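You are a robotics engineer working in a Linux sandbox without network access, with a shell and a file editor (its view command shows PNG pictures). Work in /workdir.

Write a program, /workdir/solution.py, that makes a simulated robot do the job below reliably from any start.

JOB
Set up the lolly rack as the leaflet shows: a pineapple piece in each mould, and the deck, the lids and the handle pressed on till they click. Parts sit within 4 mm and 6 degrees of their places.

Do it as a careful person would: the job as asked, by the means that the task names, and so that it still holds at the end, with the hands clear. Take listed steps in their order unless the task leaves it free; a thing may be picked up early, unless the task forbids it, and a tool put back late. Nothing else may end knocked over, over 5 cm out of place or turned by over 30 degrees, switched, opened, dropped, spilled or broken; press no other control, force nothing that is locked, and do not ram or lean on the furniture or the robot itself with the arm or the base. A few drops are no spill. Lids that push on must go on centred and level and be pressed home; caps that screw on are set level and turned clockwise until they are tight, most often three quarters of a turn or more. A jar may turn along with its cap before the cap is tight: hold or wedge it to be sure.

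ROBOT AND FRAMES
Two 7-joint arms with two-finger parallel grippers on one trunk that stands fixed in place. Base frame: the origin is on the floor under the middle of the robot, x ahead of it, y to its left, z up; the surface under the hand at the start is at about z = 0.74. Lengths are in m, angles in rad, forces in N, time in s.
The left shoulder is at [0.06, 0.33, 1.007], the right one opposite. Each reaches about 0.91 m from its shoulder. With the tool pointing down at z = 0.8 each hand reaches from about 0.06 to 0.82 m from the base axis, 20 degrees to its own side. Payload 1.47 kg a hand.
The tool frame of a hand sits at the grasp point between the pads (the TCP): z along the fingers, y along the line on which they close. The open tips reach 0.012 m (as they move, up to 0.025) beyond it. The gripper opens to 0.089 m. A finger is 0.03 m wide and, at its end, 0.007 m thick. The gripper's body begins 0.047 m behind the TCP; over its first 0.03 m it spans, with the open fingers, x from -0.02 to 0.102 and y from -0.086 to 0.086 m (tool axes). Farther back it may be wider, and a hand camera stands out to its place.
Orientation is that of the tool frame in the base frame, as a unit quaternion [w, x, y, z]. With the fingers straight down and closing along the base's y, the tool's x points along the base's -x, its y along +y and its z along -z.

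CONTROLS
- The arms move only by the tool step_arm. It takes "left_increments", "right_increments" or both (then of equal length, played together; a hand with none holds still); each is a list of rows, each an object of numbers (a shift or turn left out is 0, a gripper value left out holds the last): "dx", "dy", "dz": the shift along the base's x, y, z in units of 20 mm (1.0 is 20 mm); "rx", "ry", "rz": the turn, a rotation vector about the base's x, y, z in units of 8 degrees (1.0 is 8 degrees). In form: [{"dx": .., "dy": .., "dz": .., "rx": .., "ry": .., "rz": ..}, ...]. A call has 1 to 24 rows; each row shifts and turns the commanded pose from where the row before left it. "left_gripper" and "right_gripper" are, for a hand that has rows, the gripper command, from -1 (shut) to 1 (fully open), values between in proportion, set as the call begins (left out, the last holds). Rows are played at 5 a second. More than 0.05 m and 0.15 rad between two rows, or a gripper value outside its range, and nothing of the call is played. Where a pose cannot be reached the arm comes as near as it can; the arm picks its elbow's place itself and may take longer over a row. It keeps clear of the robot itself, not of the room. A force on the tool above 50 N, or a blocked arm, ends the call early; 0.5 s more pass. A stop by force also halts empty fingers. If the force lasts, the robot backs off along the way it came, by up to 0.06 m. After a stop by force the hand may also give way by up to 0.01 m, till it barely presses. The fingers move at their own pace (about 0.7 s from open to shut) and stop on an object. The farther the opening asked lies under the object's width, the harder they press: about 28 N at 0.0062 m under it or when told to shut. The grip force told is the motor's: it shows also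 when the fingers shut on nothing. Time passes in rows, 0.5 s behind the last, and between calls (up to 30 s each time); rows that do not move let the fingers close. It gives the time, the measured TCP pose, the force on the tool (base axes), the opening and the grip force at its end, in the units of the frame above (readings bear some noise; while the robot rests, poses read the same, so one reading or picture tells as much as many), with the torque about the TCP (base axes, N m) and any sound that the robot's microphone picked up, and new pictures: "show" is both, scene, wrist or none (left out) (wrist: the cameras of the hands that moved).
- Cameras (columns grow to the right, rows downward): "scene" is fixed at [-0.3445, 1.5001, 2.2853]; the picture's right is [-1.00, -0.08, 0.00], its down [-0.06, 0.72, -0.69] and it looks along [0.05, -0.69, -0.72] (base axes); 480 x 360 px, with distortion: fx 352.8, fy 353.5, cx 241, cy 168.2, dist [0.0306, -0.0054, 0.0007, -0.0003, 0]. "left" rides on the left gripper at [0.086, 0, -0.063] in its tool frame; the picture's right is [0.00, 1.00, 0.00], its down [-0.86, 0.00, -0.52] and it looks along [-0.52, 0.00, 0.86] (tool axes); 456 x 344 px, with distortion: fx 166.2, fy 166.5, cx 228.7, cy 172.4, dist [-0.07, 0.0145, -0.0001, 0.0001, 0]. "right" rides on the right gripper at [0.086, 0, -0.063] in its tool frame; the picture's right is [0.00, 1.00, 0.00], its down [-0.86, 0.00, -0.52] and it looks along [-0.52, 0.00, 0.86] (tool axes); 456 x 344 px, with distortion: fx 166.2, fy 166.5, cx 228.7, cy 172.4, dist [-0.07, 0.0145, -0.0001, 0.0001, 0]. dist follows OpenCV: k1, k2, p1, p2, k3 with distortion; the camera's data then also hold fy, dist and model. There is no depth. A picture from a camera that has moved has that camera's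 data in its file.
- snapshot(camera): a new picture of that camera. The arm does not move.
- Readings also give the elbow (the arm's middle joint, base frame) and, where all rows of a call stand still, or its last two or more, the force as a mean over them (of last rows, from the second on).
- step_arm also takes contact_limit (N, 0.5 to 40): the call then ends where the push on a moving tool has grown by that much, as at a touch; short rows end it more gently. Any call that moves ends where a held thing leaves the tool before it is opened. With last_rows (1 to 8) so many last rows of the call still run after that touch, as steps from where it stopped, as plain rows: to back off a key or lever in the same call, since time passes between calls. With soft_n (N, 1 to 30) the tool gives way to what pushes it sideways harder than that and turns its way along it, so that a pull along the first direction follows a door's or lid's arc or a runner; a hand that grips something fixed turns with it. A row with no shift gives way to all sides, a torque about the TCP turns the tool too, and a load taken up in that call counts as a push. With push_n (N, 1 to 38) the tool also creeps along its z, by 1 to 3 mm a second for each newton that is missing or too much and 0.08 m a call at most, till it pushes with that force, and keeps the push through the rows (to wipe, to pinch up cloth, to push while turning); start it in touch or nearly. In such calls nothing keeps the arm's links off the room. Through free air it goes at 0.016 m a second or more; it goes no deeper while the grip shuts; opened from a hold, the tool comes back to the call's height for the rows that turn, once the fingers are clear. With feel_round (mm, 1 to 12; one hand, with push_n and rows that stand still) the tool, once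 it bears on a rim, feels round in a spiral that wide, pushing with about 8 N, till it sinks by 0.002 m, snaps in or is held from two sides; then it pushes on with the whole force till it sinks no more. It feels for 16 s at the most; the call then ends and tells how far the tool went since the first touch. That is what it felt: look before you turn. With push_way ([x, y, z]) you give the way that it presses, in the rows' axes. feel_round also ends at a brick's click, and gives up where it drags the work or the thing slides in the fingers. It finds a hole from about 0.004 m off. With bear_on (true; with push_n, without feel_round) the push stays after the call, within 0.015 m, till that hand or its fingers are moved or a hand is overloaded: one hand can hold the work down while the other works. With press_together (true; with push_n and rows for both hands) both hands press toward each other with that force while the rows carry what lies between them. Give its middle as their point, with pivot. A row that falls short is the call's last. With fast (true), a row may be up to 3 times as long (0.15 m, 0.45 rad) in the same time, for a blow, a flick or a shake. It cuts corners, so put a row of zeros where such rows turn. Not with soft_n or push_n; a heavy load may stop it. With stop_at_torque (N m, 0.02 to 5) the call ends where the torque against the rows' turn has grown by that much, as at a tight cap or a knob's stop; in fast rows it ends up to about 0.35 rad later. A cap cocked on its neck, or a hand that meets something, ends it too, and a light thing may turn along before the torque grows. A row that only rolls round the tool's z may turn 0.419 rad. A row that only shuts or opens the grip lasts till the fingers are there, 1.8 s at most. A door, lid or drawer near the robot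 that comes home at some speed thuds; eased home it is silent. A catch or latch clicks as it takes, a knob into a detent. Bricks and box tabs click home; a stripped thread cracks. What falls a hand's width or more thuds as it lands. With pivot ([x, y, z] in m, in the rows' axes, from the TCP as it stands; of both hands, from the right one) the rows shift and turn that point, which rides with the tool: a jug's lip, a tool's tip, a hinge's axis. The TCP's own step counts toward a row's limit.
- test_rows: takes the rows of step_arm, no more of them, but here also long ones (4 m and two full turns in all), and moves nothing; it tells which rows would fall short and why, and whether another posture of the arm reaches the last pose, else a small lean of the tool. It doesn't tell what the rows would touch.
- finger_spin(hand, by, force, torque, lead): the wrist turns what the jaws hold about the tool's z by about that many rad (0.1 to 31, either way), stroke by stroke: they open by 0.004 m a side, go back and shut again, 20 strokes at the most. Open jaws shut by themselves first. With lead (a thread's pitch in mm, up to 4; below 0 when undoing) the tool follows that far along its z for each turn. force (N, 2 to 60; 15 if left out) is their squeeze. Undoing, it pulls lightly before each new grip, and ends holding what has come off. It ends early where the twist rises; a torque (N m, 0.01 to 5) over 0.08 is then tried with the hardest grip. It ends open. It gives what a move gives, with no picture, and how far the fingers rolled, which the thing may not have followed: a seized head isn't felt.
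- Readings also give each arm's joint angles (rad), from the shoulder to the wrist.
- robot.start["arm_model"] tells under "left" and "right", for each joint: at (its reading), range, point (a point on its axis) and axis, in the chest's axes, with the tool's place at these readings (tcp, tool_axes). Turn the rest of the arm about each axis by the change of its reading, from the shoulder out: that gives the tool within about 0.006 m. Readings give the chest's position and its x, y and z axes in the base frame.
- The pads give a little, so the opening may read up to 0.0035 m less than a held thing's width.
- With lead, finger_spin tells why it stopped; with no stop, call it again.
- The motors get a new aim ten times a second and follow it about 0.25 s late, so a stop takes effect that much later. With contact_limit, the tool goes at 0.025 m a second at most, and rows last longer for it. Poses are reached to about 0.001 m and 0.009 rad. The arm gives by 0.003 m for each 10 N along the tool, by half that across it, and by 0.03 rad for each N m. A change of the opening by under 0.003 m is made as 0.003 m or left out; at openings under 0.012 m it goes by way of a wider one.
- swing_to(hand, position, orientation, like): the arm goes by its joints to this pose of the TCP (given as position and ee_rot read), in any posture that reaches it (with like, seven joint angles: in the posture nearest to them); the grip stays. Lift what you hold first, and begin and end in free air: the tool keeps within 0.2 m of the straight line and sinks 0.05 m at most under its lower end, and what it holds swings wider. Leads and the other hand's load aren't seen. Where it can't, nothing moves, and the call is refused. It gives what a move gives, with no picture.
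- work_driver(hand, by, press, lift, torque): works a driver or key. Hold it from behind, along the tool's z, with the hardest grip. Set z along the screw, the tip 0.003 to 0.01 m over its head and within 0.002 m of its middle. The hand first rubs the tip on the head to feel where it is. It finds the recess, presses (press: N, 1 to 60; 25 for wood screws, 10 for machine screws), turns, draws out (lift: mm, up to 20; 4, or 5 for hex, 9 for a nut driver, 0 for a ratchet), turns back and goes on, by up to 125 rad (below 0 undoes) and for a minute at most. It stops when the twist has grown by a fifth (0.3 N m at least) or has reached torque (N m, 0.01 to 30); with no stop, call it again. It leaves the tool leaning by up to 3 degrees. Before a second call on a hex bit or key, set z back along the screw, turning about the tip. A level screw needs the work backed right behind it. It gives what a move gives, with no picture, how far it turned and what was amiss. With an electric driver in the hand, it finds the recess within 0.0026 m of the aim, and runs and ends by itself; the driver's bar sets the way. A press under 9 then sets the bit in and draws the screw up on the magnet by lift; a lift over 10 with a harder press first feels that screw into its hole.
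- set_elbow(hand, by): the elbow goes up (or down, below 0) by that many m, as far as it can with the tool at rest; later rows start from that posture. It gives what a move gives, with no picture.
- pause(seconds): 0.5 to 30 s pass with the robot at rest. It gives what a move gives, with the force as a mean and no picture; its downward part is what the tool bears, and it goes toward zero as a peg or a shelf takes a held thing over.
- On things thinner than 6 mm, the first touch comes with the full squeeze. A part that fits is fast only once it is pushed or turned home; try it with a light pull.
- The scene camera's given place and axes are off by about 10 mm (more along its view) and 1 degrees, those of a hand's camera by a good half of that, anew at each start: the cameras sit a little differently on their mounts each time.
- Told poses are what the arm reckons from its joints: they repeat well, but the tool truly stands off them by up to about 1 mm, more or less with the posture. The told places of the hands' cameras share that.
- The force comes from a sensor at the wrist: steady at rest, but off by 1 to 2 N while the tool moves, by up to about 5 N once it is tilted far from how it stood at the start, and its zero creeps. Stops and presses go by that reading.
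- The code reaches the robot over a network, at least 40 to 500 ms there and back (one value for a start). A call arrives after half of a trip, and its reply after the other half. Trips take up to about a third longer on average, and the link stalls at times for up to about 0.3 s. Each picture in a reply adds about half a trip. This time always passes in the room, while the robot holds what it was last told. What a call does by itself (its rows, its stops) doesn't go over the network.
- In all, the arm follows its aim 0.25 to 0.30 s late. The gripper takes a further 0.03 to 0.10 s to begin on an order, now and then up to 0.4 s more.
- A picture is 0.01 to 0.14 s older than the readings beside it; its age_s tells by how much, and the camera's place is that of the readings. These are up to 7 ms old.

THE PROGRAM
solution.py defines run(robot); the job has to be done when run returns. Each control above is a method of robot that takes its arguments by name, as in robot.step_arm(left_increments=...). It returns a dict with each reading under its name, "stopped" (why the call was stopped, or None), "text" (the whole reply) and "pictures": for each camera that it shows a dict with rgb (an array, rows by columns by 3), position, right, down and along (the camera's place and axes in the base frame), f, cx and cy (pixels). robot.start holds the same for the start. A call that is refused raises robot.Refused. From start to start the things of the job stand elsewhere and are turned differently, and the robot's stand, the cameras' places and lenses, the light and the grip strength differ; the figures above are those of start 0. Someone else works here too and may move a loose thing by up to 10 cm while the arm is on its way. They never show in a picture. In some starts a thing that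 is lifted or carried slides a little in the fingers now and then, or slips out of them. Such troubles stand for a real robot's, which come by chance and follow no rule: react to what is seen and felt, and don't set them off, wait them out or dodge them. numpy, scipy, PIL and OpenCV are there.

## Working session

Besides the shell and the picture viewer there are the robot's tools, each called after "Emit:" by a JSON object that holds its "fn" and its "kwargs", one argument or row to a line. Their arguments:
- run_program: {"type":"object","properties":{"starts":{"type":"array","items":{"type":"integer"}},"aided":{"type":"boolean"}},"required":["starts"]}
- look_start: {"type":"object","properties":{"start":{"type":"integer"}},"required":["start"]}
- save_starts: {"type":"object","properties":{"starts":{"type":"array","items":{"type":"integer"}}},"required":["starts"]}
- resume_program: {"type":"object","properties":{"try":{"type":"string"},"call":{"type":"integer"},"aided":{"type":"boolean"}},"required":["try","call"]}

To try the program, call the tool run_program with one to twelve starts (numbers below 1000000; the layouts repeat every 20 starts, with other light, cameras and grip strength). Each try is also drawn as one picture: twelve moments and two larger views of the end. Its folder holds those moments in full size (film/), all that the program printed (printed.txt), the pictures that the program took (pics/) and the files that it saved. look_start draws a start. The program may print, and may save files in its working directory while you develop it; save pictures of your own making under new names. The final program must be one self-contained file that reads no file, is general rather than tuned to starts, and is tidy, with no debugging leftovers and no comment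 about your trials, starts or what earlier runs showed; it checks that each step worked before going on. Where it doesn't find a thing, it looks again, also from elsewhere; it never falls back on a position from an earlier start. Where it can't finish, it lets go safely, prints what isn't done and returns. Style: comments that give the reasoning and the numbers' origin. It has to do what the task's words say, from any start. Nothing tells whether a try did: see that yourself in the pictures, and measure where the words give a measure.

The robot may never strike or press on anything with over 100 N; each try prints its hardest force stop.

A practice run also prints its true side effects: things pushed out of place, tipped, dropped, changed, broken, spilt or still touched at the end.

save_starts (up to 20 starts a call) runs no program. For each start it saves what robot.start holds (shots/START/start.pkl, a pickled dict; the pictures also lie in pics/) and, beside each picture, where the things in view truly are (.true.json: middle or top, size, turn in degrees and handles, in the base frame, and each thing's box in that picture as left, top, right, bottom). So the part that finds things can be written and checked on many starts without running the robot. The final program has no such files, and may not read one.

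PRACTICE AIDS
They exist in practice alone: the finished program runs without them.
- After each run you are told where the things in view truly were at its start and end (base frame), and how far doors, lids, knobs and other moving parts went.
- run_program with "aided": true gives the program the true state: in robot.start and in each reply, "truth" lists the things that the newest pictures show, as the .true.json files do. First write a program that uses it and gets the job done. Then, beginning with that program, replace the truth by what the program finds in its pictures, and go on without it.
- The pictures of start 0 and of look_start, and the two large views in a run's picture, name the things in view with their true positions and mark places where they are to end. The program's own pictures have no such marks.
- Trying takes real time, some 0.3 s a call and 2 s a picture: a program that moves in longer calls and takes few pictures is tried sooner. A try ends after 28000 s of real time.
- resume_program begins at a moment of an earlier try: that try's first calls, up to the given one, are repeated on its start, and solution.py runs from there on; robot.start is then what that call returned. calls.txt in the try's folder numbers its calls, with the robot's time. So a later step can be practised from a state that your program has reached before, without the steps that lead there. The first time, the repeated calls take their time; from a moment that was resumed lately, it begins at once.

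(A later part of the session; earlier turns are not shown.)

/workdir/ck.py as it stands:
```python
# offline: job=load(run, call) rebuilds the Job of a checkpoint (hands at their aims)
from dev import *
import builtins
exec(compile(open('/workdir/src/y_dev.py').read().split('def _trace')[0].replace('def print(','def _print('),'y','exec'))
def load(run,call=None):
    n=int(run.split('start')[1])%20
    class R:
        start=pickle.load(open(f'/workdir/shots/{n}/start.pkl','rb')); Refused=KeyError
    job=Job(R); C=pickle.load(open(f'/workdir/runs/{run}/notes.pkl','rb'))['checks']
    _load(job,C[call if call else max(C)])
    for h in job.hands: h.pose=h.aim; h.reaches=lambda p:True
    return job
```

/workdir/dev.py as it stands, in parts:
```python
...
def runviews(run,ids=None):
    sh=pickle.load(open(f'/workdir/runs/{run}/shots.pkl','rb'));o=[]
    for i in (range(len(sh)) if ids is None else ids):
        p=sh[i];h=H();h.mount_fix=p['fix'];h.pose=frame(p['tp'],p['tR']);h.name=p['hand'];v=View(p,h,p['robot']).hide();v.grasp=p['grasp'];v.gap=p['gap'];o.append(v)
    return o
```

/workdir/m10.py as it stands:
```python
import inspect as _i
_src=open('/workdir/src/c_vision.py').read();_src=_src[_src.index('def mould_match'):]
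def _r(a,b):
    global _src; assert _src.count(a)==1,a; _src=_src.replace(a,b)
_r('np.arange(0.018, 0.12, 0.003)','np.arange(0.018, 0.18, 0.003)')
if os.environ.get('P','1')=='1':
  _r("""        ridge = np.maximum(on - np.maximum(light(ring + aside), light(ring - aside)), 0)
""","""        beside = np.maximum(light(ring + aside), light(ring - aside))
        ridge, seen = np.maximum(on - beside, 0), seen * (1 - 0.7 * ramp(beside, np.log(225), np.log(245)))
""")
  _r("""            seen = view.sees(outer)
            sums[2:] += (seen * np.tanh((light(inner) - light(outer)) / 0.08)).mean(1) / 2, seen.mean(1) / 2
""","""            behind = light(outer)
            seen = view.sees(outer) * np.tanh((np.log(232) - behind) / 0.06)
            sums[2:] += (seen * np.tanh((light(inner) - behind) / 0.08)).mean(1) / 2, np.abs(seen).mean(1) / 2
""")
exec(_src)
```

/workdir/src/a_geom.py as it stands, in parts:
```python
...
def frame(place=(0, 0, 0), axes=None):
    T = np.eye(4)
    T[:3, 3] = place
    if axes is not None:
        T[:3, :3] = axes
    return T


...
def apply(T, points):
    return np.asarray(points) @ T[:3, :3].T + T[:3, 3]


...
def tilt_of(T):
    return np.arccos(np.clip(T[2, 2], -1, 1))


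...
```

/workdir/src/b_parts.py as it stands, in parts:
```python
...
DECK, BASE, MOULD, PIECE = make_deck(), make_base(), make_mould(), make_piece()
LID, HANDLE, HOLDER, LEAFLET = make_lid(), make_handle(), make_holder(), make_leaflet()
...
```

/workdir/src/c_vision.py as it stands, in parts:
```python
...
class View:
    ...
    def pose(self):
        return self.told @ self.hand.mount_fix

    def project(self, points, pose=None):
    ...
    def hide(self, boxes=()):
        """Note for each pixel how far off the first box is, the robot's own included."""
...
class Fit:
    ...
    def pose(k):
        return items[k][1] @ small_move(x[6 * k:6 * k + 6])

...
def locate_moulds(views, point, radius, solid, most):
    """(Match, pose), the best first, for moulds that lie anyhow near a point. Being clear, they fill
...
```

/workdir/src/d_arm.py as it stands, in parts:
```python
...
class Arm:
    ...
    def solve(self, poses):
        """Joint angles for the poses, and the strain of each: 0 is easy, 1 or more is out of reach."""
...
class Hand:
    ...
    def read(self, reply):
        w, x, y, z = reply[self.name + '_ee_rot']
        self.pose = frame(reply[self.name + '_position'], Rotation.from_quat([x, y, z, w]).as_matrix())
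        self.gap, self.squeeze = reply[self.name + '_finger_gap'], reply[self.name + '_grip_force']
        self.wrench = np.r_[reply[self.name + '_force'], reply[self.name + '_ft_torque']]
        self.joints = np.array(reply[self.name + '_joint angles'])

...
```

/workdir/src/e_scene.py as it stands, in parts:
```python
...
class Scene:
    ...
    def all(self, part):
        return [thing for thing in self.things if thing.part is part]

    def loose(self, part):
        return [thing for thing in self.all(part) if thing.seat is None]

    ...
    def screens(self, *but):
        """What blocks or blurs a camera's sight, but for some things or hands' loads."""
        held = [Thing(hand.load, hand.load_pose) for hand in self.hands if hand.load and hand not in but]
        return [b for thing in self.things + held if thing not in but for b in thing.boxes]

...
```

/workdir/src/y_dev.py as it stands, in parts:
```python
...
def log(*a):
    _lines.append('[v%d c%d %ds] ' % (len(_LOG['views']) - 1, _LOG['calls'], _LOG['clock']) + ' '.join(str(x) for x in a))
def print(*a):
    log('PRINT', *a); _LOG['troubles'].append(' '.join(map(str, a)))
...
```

```bash
cd /workdir && cat > t34.py <<'EOF'
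from ck import *
exec(open('m10.py').read())
import re
from multiprocessing import Pool
M=int(os.environ.get('M',1))
def blind(v,job):
    if M:
        d=v.hide([b for t in job.things if t.part in (MOULD,LEAFLET) for b in t.boxes]).depth<9
    v.hide(job.screens())
    if M: v.depth[d]=0
def one(n):
    r='022_start%d'%n;L=open(f'runs/{r}/log.txt').read().split('\n')
    i=[k for k,l in enumerate(L) if 'DROP mould' in l][0];v0,c=map(int,re.match(r'\[v(\d+) c(\d+)',L[i]).groups());pt=np.array([float(x) for x in L[i].split('(')[1].split()[:3]])/1000
    j=[k for k,l in enumerate(L) if k>i and 'SEEK mould' in l][0];v1,c1=map(int,re.match(r'\[v(\d+) c(\d+)',L[j]).groups())
    C=pickle.load(open(f'runs/{r}/notes.pkl','rb'))['checks'];job=load(r,min(k for k in C if k>=c));after=load(r,min(k for k in C if k>c1))
    true={18:[(.494,.242,.76)],1:[(.628,.23,.885)]}.get(n) or [apply(t.pose,-.0425*Z) for t in after.loose(MOULD) if tilt_of(t.pose)>.1] or [np.zeros(3)]
    V=runviews(r,range(v0+1,v0+5))
    for v in V: blind(v,job)
    out=locate_moulds(V,pt,.2,job.screens(),10)
    s=r[4:]+' '+' '.join('%.0f'%(100*s)+('*%d'%d if d<30 else '') for s,P in out for d in [np.linalg.norm(apply(P,-.0425*Z)-true,axis=1).min()*1000])
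    if n==18:
        allv=runviews(r,range(46,400));mid=np.array(true[0])
        near=sorted([v for v in allv if (abs(v.project(mid[None])[0]-(228,150))<(150,90)).all()],key=lambda v:np.linalg.norm(v.pose[:3,3]-mid))[:9:3]
        for v in near: blind(v,job)
        s+=' close %.2f'%locate_moulds(V+near,np.array((.467,.217,.765)),.04,job.screens(),3)[0][0]
    return s
print('\n'.join(Pool(2).map(one,[1,2,5,6,8,17,18,19])))
EOF
echo old; P=0 M=0 python t34.py; echo mask; P=0 M=1 python t34.py; echo mask+pol; P=1 M=1 python t34.py
```

```text
old
start1 167*19 166*19 129 119 104 103 97 94 90 81
start2 149*1 96 89 86 83 82 82 81 79 72
start5 173 172 124 114 110 106 98 95 86 80
start6 154*0 121 120 107 106 101 95 93 92 90
start8 178*0 177*1 120 115 108 102 92 84 78 68
start17 150*2 144*0 130 125 116 110 106 98 90 88
start18 115 114 103 102 95 92*6 89 85 83 77 close 0.88
start19 157 156 154 150*0 129 112 112 110 80 79
mask
start1 138*20 136*20 91 80 79 78 73 71 69 67
start2 144*1 72 51 49
start5 175 175 175 113 96 87 78 75 71 62
start6 152*0 94 90 90 87 85 84 80 70 68
start8 178*0 177*2 84 79 77 73 73 73 70 65
start17 157*1 153*3 152*3 147*1 101*10 80 76 74 74 66
start18 100 96 94*4 94 92 90 85 79 70 69 close 0.88
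start19 155*0 155*0 118 112 97 94 89 86 75 70
mask+pol
start1 142*17 140*19 94 91 89*22 87 81 78 76 74
start2 144*1 83 52 49
start5 187 187 183 120 98 88 80 74 73 69
start6 138*9 98 94 94 91 91 90 87 77 64
start8 179*1 178*1 93 92 85 80 79 77 77 66
start17 165*1 146*2 143*2 141*2 128*5 83 79 76 71 62
start18 109 102 98 97 92*2 91 84 77*26 73 68 close 0.98
start19 159*1 140*1 129 112 110 95 95 78 76 73
```

```bash
cd /workdir && cat > t35.py <<'EOF'
from ck import *
import glob
from scipy.spatial.transform import Rotation as R
for r in sorted(glob.glob('runs/021_start*'))+sorted(glob.glob('runs/022_start*')):
    r=r[5:];job=load(r);tr=pickle.load(open(f'runs/{r}/notes.pkl','rb'))['track'];out=''
    for h in job.hands:
        T=[t for t in tr if t[1]==h.name]
        P=np.array([frame(t[2],R.from_quat(t[3][1:]+t[3][:1]).as_matrix()) for t in T]);J=np.array([t[5] for t in T])
        q=h.arm.solve(P)[0];f=(J[:,5]<-.3);g=f&(q[:,5]>0)
        if f.any(): out+=' %s neg %d flipped %d (%s) j5off>2: %d'%(h.name[0],f.sum(),g.sum(),'-'.join(str(T[k][0]) for k in np.flatnonzero(g)[[0,-1]]) if g.any() else '',(np.abs(J-q)[:,4]>2).sum())
    if out: print(r,out)
EOF
python t35.py; grep -h "swing " runs/02[12]_*/log.txt | cut -d']' -f2- | awk '{print}' | python -c "
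import sys,re
n=0
for l in sys.stdin:
    a=[float(x) for x in re.findall(r'-?\d+\.\d+',l)][:14];n+=1
    d=max(abs(x-y) for x,y in zip(a[:7],a[7:]))
    if d>.35: print(l.strip()[:120])
print(n)"; grep -h REFUSED runs/02[12]_*/log.txt | cut -c1-200 | head -5
```

```text
021_start11  r neg 1 flipped 0 () j5off>2: 0
021_start13  r neg 1 flipped 0 () j5off>2: 0
021_start14  l neg 5 flipped 0 () j5off>2: 0 r neg 2 flipped 0 () j5off>2: 7
021_start9  l neg 8 flipped 0 () j5off>2: 0 r neg 2 flipped 0 () j5off>2: 0
022_start1  r neg 145 flipped 140 (1806-4700) j5off>2: 119
022_start10  r neg 24 flipped 20 (344-365) j5off>2: 22
022_start13  r neg 2 flipped 0 () j5off>2: 0
022_start17  l neg 3 flipped 0 () j5off>2: 0
022_start5  r neg 279 flipped 279 (770-2997) j5off>2: 259
022_start6  l neg 1 flipped 1 (1647-1647) j5off>2: 7
022_start8  r neg 1 flipped 0 () j5off>2: 1
121
```

```bash
cd /workdir && ls && wc -l src/*.py
```

```text
__pycache__
build.sh
cal004.pkl
cam.py
ck.py
dev.py
e1.py
e2.py
e3.py
e4.py
ed.py
explib.py
lg.sh
lids.pkl
lv.py
m1.py
m10.py
m2.py
m3.py
m4.py
m5.py
m6.py
m7.py
m8.py
m9.py
mont.py
o26.pkl
off.py
p1.py
p10.py
p11.py
p2.py
p3.py
p4.py
p5.py
p6.py
p7.py
p8.py
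p9.py
pics
runs
sf.py
sheet.py
shots
show.py
solution.py
src
src_bak4
src_bak5
src_bak6
src_bak7
start0
t1.py
t10.py
t11.py
t12.py
t13.py
t14.py
t15.py
t16.py
t17.py
t18.py
t19.py
t2.py
t20.py
t21.py
t22.py
t23.py
t24.py
t25.py
t26.py
t27.py
t28.py
t29.py
t3.py
t30.py
t31.py
t32.py
t33.py
t34.py
t35.py
t4.py
t5.py
t6.py
t7.py
t8.py
t9.py
tk.py
tr.sh
tr2.sh
v
x1.py
x2.py
x3.py
x4.py
x5.py
x6.py
xhead.py
   197 src/a_geom.py
   187 src/b_parts.py
   422 src/c_vision.py
   282 src/d_arm.py
   132 src/e_scene.py
   218 src/f_grasp.py
   215 src/g_find.py
   370 src/h_job.py
   121 src/y_dev.py
  2144 total
```

```bash
cd /workdir && cat src/h_job.py
```

```text
# ------------------------------------------------------------------------------------------------
# The job
# ------------------------------------------------------------------------------------------------

def cells(height):
    return [frame((x * MM, y * MM, height)) for x, y in CELLS]


# The leaflet's steps, each a part and its seats in the base's frame. A piece is let go with its
# foot just inside a mould, as the fingers do not fit in.
STEPS = [(DECK, [frame(Z * DECK_SEAT)]), (MOULD, cells(RIM_SEAT)), (PIECE, cells(RIM_SEAT - 0.002)),
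         (LID, cells(RIM_SEAT)), (HANDLE, [frame(Z * HANDLE_SEAT)])]
CLICKING = (DECK, LID, HANDLE)
# Pegs and legs find their holes from only about 1 mm off. These parts meet them this high over their seats.
TIGHT = {DECK: PEG_TOP - DECK_SEAT, HANDLE: DECK_SEAT + 0.015 - HANDLE_SEAT}
# Where they are tried if they catch: shifted by 1.1 and 2.2 mm, and turned so that their ends move as far.
FEELS = [level(*at * MM, 0, yaw * DEG) for ring, yaws in
         (([np.zeros(2)], [0]), (circle(1.1, n=6), [0]), (circle(0.6, n=3), [-0.5, 0.5]), (circle(2.2, n=10), [0]))
         for yaw in yaws for at in ring]
# What it costs, beside the grasps, to pass a part to the other hand and to lay it down and start anew.
PASSING, LAYING = 2.5, 7


def least(plans):
    return min((cost for cost, _ in plans), default=np.inf)


class Job(Finder):
    def __init__(self, robot):
        super().__init__(robot)
        self.open_seats = {part: list(seats) for part, seats in STEPS}
        self.failed = []

    def goals(self, part):
        """Each open seat, both ways round."""
        return [self.base.pose @ seat @ twin for seat in self.open_seats[part] for twin in (np.eye(4), HALF_TURN)]

    def meetings(self, part, giving, obstacles):
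        """Ways to pass a part to the other hand so that this one can put it in."""
        takers = [] if giving.grips.kind == WEAK else final_grasps(giving.hand.other, part, self.goals(part), obstacles)
        return meetings(part, giving, takers, self.holder.pose[:3, 3], obstacles + [CLUTTER]) if takers else []

    def takings(self, hand, thing, obstacles, choice):
        """The ways to take a thing; what is like an attempt that failed comes later. So does a grip
        on a fallen mould that is not from its mouth's side, as the hand cannot stand it up with that."""
        grasps = takings(hand, thing, obstacles, choice)
        for grasp in grasps if thing.part is MOULD else ():
            grasp.cost += 4 * (grasp.held[2, 2] > -0.4)
        for grasp, tried in product(grasps, self.failed):
            if tried.hand is hand and tried.grips.part is thing.part:
                way, angle = apart(grasp.pose, tried.pose)
                grasp.cost += 0.5 * (tried.grips is grasp.grips) + 2 * (way < 0.008 and angle < 12 * DEG)
        return cheapest(grasps)

    def plans(self, thing):
        """(Cost, grasp) for the ways to get a thing to a seat: at once, through the other hand, or
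        after it has been laid down in the open."""
        part, obstacles, plans = thing.part, self.obstacles(thing), []
        grasps = cheapest(grasp for hand in self.hands for grasp in self.takings(hand, thing, obstacles, part.grips))
        for hand, grips in product(self.hands, part.grips):
            some = [grasp for grasp in grasps if grasp.hand is hand and grasp.grips is grips]
            if some and grips.kind == FINAL:
                costs = leavings(hand, part, grips, np.array([grasp.held for grasp in some]), self.goals(part), obstacles)
                plans += [(grasp.cost + cost, grasp) for grasp, cost in zip(some, costs.min(1)) if np.isfinite(cost)]
        for hand in self.hands:
            for grasp in [grasp for grasp in grasps if grasp.hand is hand][:5]:
                if least(plans) > grasp.cost + PASSING + 1:
                    plans += [(grasp.cost + way.cost + PASSING, grasp) for way in self.meetings(part, grasp, obstacles)[:1]]
        return plans + [(grasp.cost + LAYING, grasp) for grasp in grasps[:1]]

    def last_resorts(self, thing):
        """Plans for a thing that is hard to get at: a makeshift grip, or moving the handle away."""
        obstacles, hand = self.obstacles(thing), min(self.hands, key=lambda hand: np.linalg.norm(hand.arm.shoulder - thing.pose[:3, 3]))
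        plans = [(grasp.cost + LAYING, grasp) for grasp in self.takings(hand, thing, obstacles, makeshift_grips(hand, thing, obstacles))]
        for handle in self.loose(HANDLE) if thing.part is LID else ():
            freed = self.takings(hand, thing, self.obstacles(thing, handle), thing.part.grips)
            if freed and clearance(thing.pose, thing.part.boxes, handle.boxes, 0.1) < 0.1:
                plans += [(freed[0].cost + grasp.cost + LAYING + 2, grasp)
                          for grasp in self.takings(hand, handle, self.obstacles(handle), HANDLE.grips)]
        return plans

    def choose(self, part):
        """Which loose part to take next, and how. Far moulds need a leaning hand, so they go first,
        while the rack has room for it; of the rest, what lies on top goes first."""
        def order(thing):
            return -np.linalg.norm(thing.pose[:3, 3] - self.left.arm.shoulder) if part is MOULD else -thing.pose[2, 3]

        plans = []
        for planner, good_enough in ((self.plans, PASSING + 3), (self.last_resorts, LAYING + 2.5)):
            for thing in sorted(self.loose(part), key=order):
                if least(plans) > good_enough:
                    plans += planner(thing)
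        if not plans:
            self.things = [thing for thing in self.things if thing not in self.loose(part)]
            raise Trouble(f'no {part.name} is to be had')
        return min(plans, key=lambda plan: plan[0])[1]

    def take(self, grasp):
        hand, thing, part = grasp.hand, grasp.thing, grasp.thing.part
        self.failed.append(grasp)
        self.park(hand.other)
        hand.open_to(grasp.grips.opening)
        at = thing.pose @ grasp.pose
        self.travel(hand, backed(at, HOVER), self.obstacles(), then=[at, shifted(at, grasp.out)])
        # If anything fails from here on, the thing has to be found again.
        self.things.remove(thing)
        part.last_seen = thing.pose[:3, 3]
        at = self.confirm(hand, thing) @ grasp.pose
        try:
            hand.straight(backed(at, 0.02), exact=part in TIGHT)
            # A stop comes 0.25 s late, so fruit, which dents from 7 N, is approached at 7 mm a second.
            hand.straight(at, 0.0014 if part is PIECE else 0.005, contact_limit=3 if part is PIECE else 6)
            hand.pinch(grasp.grips)
        except Trouble:
            hand.let_go(grasp.grips)
            raise
        hand.grasp = grasp
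        if hand.play(between(hand.aim, shifted(at, grasp.out), 0.005), contact_limit=20):
            hand.play(between(hand.aim, at, 0.005), contact_limit=20)
            hand.let_go(grasp.grips)
            raise Trouble(f'the {part.name} does not come free')
        if grasp.out[:2].any():
            hand.straight(shifted(at, grasp.out + CLEAR), 0.005, contact_limit=10)
        self.failed.pop()

    def lay_down(self, hand, depth):
        """Lower the held part till it touches, and let go."""
        grips = hand.grasp.grips
        try:
            hand.play(between(hand.aim, lifted(hand.aim, -depth), 0.003) + [lifted(hand.aim, -depth)] * 2, contact_limit=4)
            hand.load.last_seen = hand.load_pose[:3, 3]
        finally:
            hand.let_go(grips)

    def set_aside(self, hand):
        """Lay the held part down on the hand's free patch, to take it anew from there. It is laid as
        it lay, but a lid or the handle that stood is leant over as far as the hand allows, and a mould
        is stood up, or else laid with its mouth towards the robot."""
        grasp, part = hand.grasp, hand.load
        leans = (-60, -45, 45, 60) if part in (LID, HANDLE) else (0,)
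        lies = [turn(X * lean * DEG) for lean in leans] if grasp.grips.kind == FINAL else [grasp.thing.pose[:3, :3]]
        lies += [np.eye(3)] * (part is MOULD and grasp.grips.kind != FINAL)
        offsets = lattice((0, -0.02, -0.05, 0.05), (0, -0.025, 0.025, -0.075, 0.075), [0])
        places, yaws, lies = zip(*product(hand.patch + offsets, range(0, 360, 30), lies))
        poses = np.array([frame(place, turn(Z * yaw * DEG) @ lie) @ frame(-part.middle) @ grasp.held
                          for place, yaw, lie in zip(places, yaws, lies)])
        load = placed(inv(grasp.held), part.boxes)
        # The part is aimed 8 mm too low, so that it surely touches; the fingers stay 8 mm up, over any tray.
        poses[:, 2, 3] += TABLE - np.minimum(lowest(poses, load) + 0.008, lowest(poses, gripper_boxes(grasp.grips.opening)) - 0.008)
        room = clearance(poses, load, self.obstacles() + self.brinks, 0.08)
        costs = efforts(hand, poses, grasp.grips, self.obstacles(), [0.04 * Z])[0] + np.where(room > 0.02, 3 * (1 - room / 0.08) ** 2, np.inf)
        costs += 4 * np.linalg.norm(places - hand.patch, axis=1) + 20 * poses[:, 2, 3] + [0.3 * apart(T, hand.pose)[1] for T in poses]
        costs += (part is MOULD) * (poses @ inv(grasp.held))[:, :3, 2] @ (3, 0, -9)
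        self.park(hand.other)
        for k in np.argsort(costs)[:8]:
            route = np.isfinite(costs[k]) and hand.route(lifted(poses[k], 0.045), self.obstacles(), then=[poses[k]])
            if route:
                hand.follow(route)
                return self.lay_down(hand, 0.045)
        self.park(hand)
        raise Trouble(f'the {hand.name} hand finds nowhere to lay the {part.name}')

    def hand_over(self, giver):
        taker, part, given = giver.other, giver.load, giver.grasp
        self.park(taker)
        for way in self.meetings(part, given, self.obstacles())[:6]:
            route = giver.route(way.pose @ given.held, self.obstacles())
            if route:
                break
        else:
            return self.set_aside(giver)
        giver.follow(route)
        grasp = way.grasp
        taker.open_to(grasp.grips.opening)
        self.travel(taker, backed(way.pose @ grasp.held, HOVER), self.keep_off(), then=[way.pose @ grasp.held])
        given.held = inv(self.check_load(giver, [giver.view(), taker.view()])) @ giver.pose
        at = giver.load_pose @ grasp.held
        if clearance(at, gripper_boxes(grasp.grips.opening), placed(giver.pose, gripper_boxes(giver.gap))) < 0.002:
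            raise Trouble(f'the {part.name} has slid in the {giver.name} hand')
        try:
            taker.straight(backed(at, 0.035))
            taker.straight(at, 0.005, contact_limit=6)
            taker.pinch(grasp.grips)
        except Trouble:
            taker.let_go(grasp.grips)
            raise
        taker.grasp = grasp
        giver.let_go(given.grips)
        grasp.held = inv(self.check_load(taker, [giver.view(), taker.view()])) @ taker.pose

    def line_up(self, hand):
        """See that the rack is still there and, after a miss, how the part sits in the fingers. The
        deck and the handle hide the rack from their own hand's camera, so the other one looks."""
        grasp, tight = hand.grasp, hand.load in TIGHT
        if grasp.doubts or tight:
            hand.other.open_to(OPEN)
            views = self.inspect(hand.other, hand.load_pose[:3, 3] - 0.02 * Z, 1 + bool(grasp.doubts), near=0.24, steep=35,
                                 but=[hand] + [thing for thing in self.things if thing.seat is not None])
        else:
            views = [hand.view()]
        if grasp.doubts:
            slid = inv(hand.load_pose) @ self.check_load(hand, views)
            slid = np.r_[slid[:3, 3], turn_of(slid[:3, :3])]
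            # For a tight fit the grasp as it was made is surer than the other arm's camera, up to a point.
            slid[tight & (np.abs(slid) < spread(1.5, 1.5, 1.5, 1, 1, 1))] = 0
            grasp.held = inv(small_move(slid)) @ grasp.held
        seen = self.check_rack(views, hand.other)
        if seen.count >= 25 and not tight:
            self.move_rack(seen.pose)

    def lower(self, hand, seat):
        """Lower the held part till it touches. Parts come to rest up to 4 mm over their seats, and
        heights are known to 1 mm; a touch that comes sooner is on an edge."""
        part = hand.load
        over, deep = TIGHT.get(part, 0.006) + 0.004, 0 if part is PIECE else 0.006
        for feel in FEELS if part in TIGHT and hand.grasp.doubts else FEELS[:1]:
            at = self.base.pose @ seat @ feel @ hand.grasp.held
            hand.straight(lifted(at, max(hand.aim[2, 3] - at[2, 3], over)), 0.005)
            hand.straight(lifted(at, over), 0.005, exact=part in TIGHT, contact_limit=5)
            idle = hand.wrench
            touched = hand.play(between(hand.aim, lifted(at, -deep), 0.002) + [lifted(at, -deep)] * 2, contact_limit=5)
            if part in CLICKING and not touched:
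                raise Trouble(f'the {part.name} met nothing')
            if hand.pose[2, 3] - at[2, 3] < (0.007 if part in (MOULD, HANDLE) else 0.005):
                return idle
            hand.play(between(hand.aim, lifted(at, over + 0.002), 0.004))
        raise Trouble(f'the {part.name} caught on an edge')

    def put(self, hand, k):
        """Bring the held part to one of the goals, press it home, let go, and see that it sits."""
        part, grasp, seats = hand.load, hand.grasp, self.open_seats[hand.load]
        seat = seats[k // 2] @ (HALF_TURN if k % 2 else np.eye(4))
        self.park(hand.other)
        at = self.base.pose @ seat @ grasp.held
        self.travel(hand, lifted(at, part.rise + 0.005), self.obstacles(), then=[at])
        self.line_up(hand)
        try:
            idle = self.lower(hand, seat)
            if part in CLICKING and not hand.press(hand.load_pose[:3, 3], idle):
                raise Trouble(f'the {part.name} did not click')
        except Trouble:
            hand.play(between(hand.aim, lifted(hand.aim, at[2, 3] + part.rise - hand.aim[2, 3]), 0.005), contact_limit=20)
            raise
        hand.let_go(grasp.grips)
        part.last_seen = at[:3, 3]
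        if not self.sits(hand, part, self.base.pose @ seat):
            raise Trouble(f'the {part.name} does not sit in its place')
        del seats[k // 2]
        part.last_seen = None
        if part is not PIECE:
            self.add(part, self.base.pose @ seat, seat)

    def sits(self, hand, part, goal):
        if part is PIECE:
            # It lies on the mould's bottom, where it hides the blue base when seen from straight above.
            bottom = apply(goal, lattice(np.arange(-10, 11, 2), (-4, -2, 0, 2, 4), [-68]) * MM)
            view = self.look(hand, bottom.mean(0), near=0.27, steep=90, within=4, but=self.things)
            return (sample(view.contrast('wood'), view.project(bottom)) > 8).mean() > 0.15
        seen = fit(self.screened([hand.view()], self.base), part, goal, spread(2, 2, 1, 1.5, 1.5, 3), (4, 3, 2))
        way, angle = apart(seen.pose, goal)
        return seen.good(0.4, 8) and way < 0.004 and angle < 6 * DEG

    def draw_rack_back(self):
        """The rack's far row is in reach up to 0.65 m between its middle and the left shoulder. If
        someone has moved it farther, slide it a little way back towards where it stood."""
        hand, base, grips = self.left, self.base, BASE.grips[self.anchor() is not self.base]
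        back = (self.usual[BASE] - base.pose[:3, 3]) * (1, 1, 0)
        if np.linalg.norm(back) < 0.02 or np.linalg.norm((base.pose[:3, 3] - hand.arm.shoulder)[:2]) < 0.65:
            return
        costs = efforts(hand, base.pose @ grips.poses, grips, self.obstacles(base, self.anchor()), [0 * Z])[0] + grips.costs
        if np.isfinite(costs.min()):
            at = base.pose @ grips.poses[costs.argmin()]
            self.park(hand.other)
            hand.open_to(grips.opening)
            self.travel(hand, backed(at, HOVER), self.obstacles(), then=[at])
            try:
                hand.straight(at, 0.005, contact_limit=6)
                hand.pinch(grips)
                hand.straight(shifted(at, unit(back) * min(np.linalg.norm(back), 0.045)), 0.003, contact_limit=12)
            finally:
                hand.let_go(grips)
                self.move_rack(shifted(self.anchor().pose, (backed(hand.pose, -HOVER) - at)[:3, 3] * (1, 1, 0)))
                self.measure_rack(hand)
        self.usual[BASE] = base.pose[:3, 3]

    def count_in_fallen_piece(self):
        """A piece that was lost over the rack may have landed in an empty mould."""
        seats, lost = self.open_seats[PIECE], PIECE.last_seen
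        for k in reversed(range(len(seats))):
            goal = self.base.pose @ seats[k]
            if np.linalg.norm((goal[:3, 3] - lost)[:2]) < 0.08 and self.sits(self.free_hand(lost), PIECE, goal):
                del seats[k]
                PIECE.last_seen = None
                return True
        return False

    def advance(self, part):
        """The next move towards having one more of these parts in its place."""
        hand = next((hand for hand in self.hands if hand.load), None)
        if hand is None:
            if HANDLE.last_seen is not None:        # it is large, so it has to be known wherever it is
                self.seek(HANDLE, 1)
            if part is PIECE and PIECE.last_seen is not None and self.count_in_fallen_piece():
                return None
            self.draw_rack_back()
            self.seek(part, len(self.open_seats[part]))
            grasp = self.choose(part)
            # The two arms reckon up to 2 mm apart, so for a tight fit the same one has to measure.
            if part in TIGHT:
                self.measure_rack(grasp.hand if grasp.grips.kind == FINAL else grasp.hand.other)
            return self.take(grasp)
        if hand.load is not part or hand.grasp.doubts > 2 + (part in TIGHT):
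            return self.set_aside(hand)
        costs = leavings(hand, part, hand.grasp.grips, hand.grasp.held[None], self.goals(part), self.obstacles())[0]
        costs += [0.15 * apart(goal, hand.load_pose)[1] for goal in self.goals(part)]
        if hand.grasp.grips.kind == FINAL and np.isfinite(costs.min()):
            return self.put(hand, costs.argmin())
        return self.hand_over(hand)

    def work(self):
        for attempt in range(3):
            try:
                self.survey(attempt)
                break
            except Trouble as trouble:
                print(f'looking again: {trouble}')
        else:
            raise Trouble('the set was not found on the table')
        self.assemble()

    def assemble(self):
        for part, _ in STEPS:
            while self.open_seats[part]:
                self.seat_one(part)

    def seat_one(self, part):
        count, self.failed = len(self.open_seats[part]), []
        for _ in range(24):
            try:
                self.advance(part)
            except Trouble as trouble:
                print(f'starting over: {trouble}')
                for hand in self.hands:
                    if hand.load:
                        hand.grasp.doubts += 1
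            if len(self.open_seats[part]) < count:
                return
        raise Trouble(f'the {part.name} could not be put in')

    def stand_down(self):
        """Empty both hands and take them clear."""
        for hand, move in product(self.hands, (self.set_aside, self.park)):
            try:
                if hand.load or move == self.park:
                    move(hand)
            except Trouble as trouble:
                print(trouble)


def run(robot):
    job = Job(robot)
    try:
        job.work()
    except Trouble as trouble:
        print(f'Given up: {trouble}.')
    job.stand_down()
    missing = [f'{len(seats)} x {part.name}' for part, seats in job.open_seats.items() if seats]
    print(f'Not in place: {", ".join(missing)}.' if missing else 'The rack is set up.')
```

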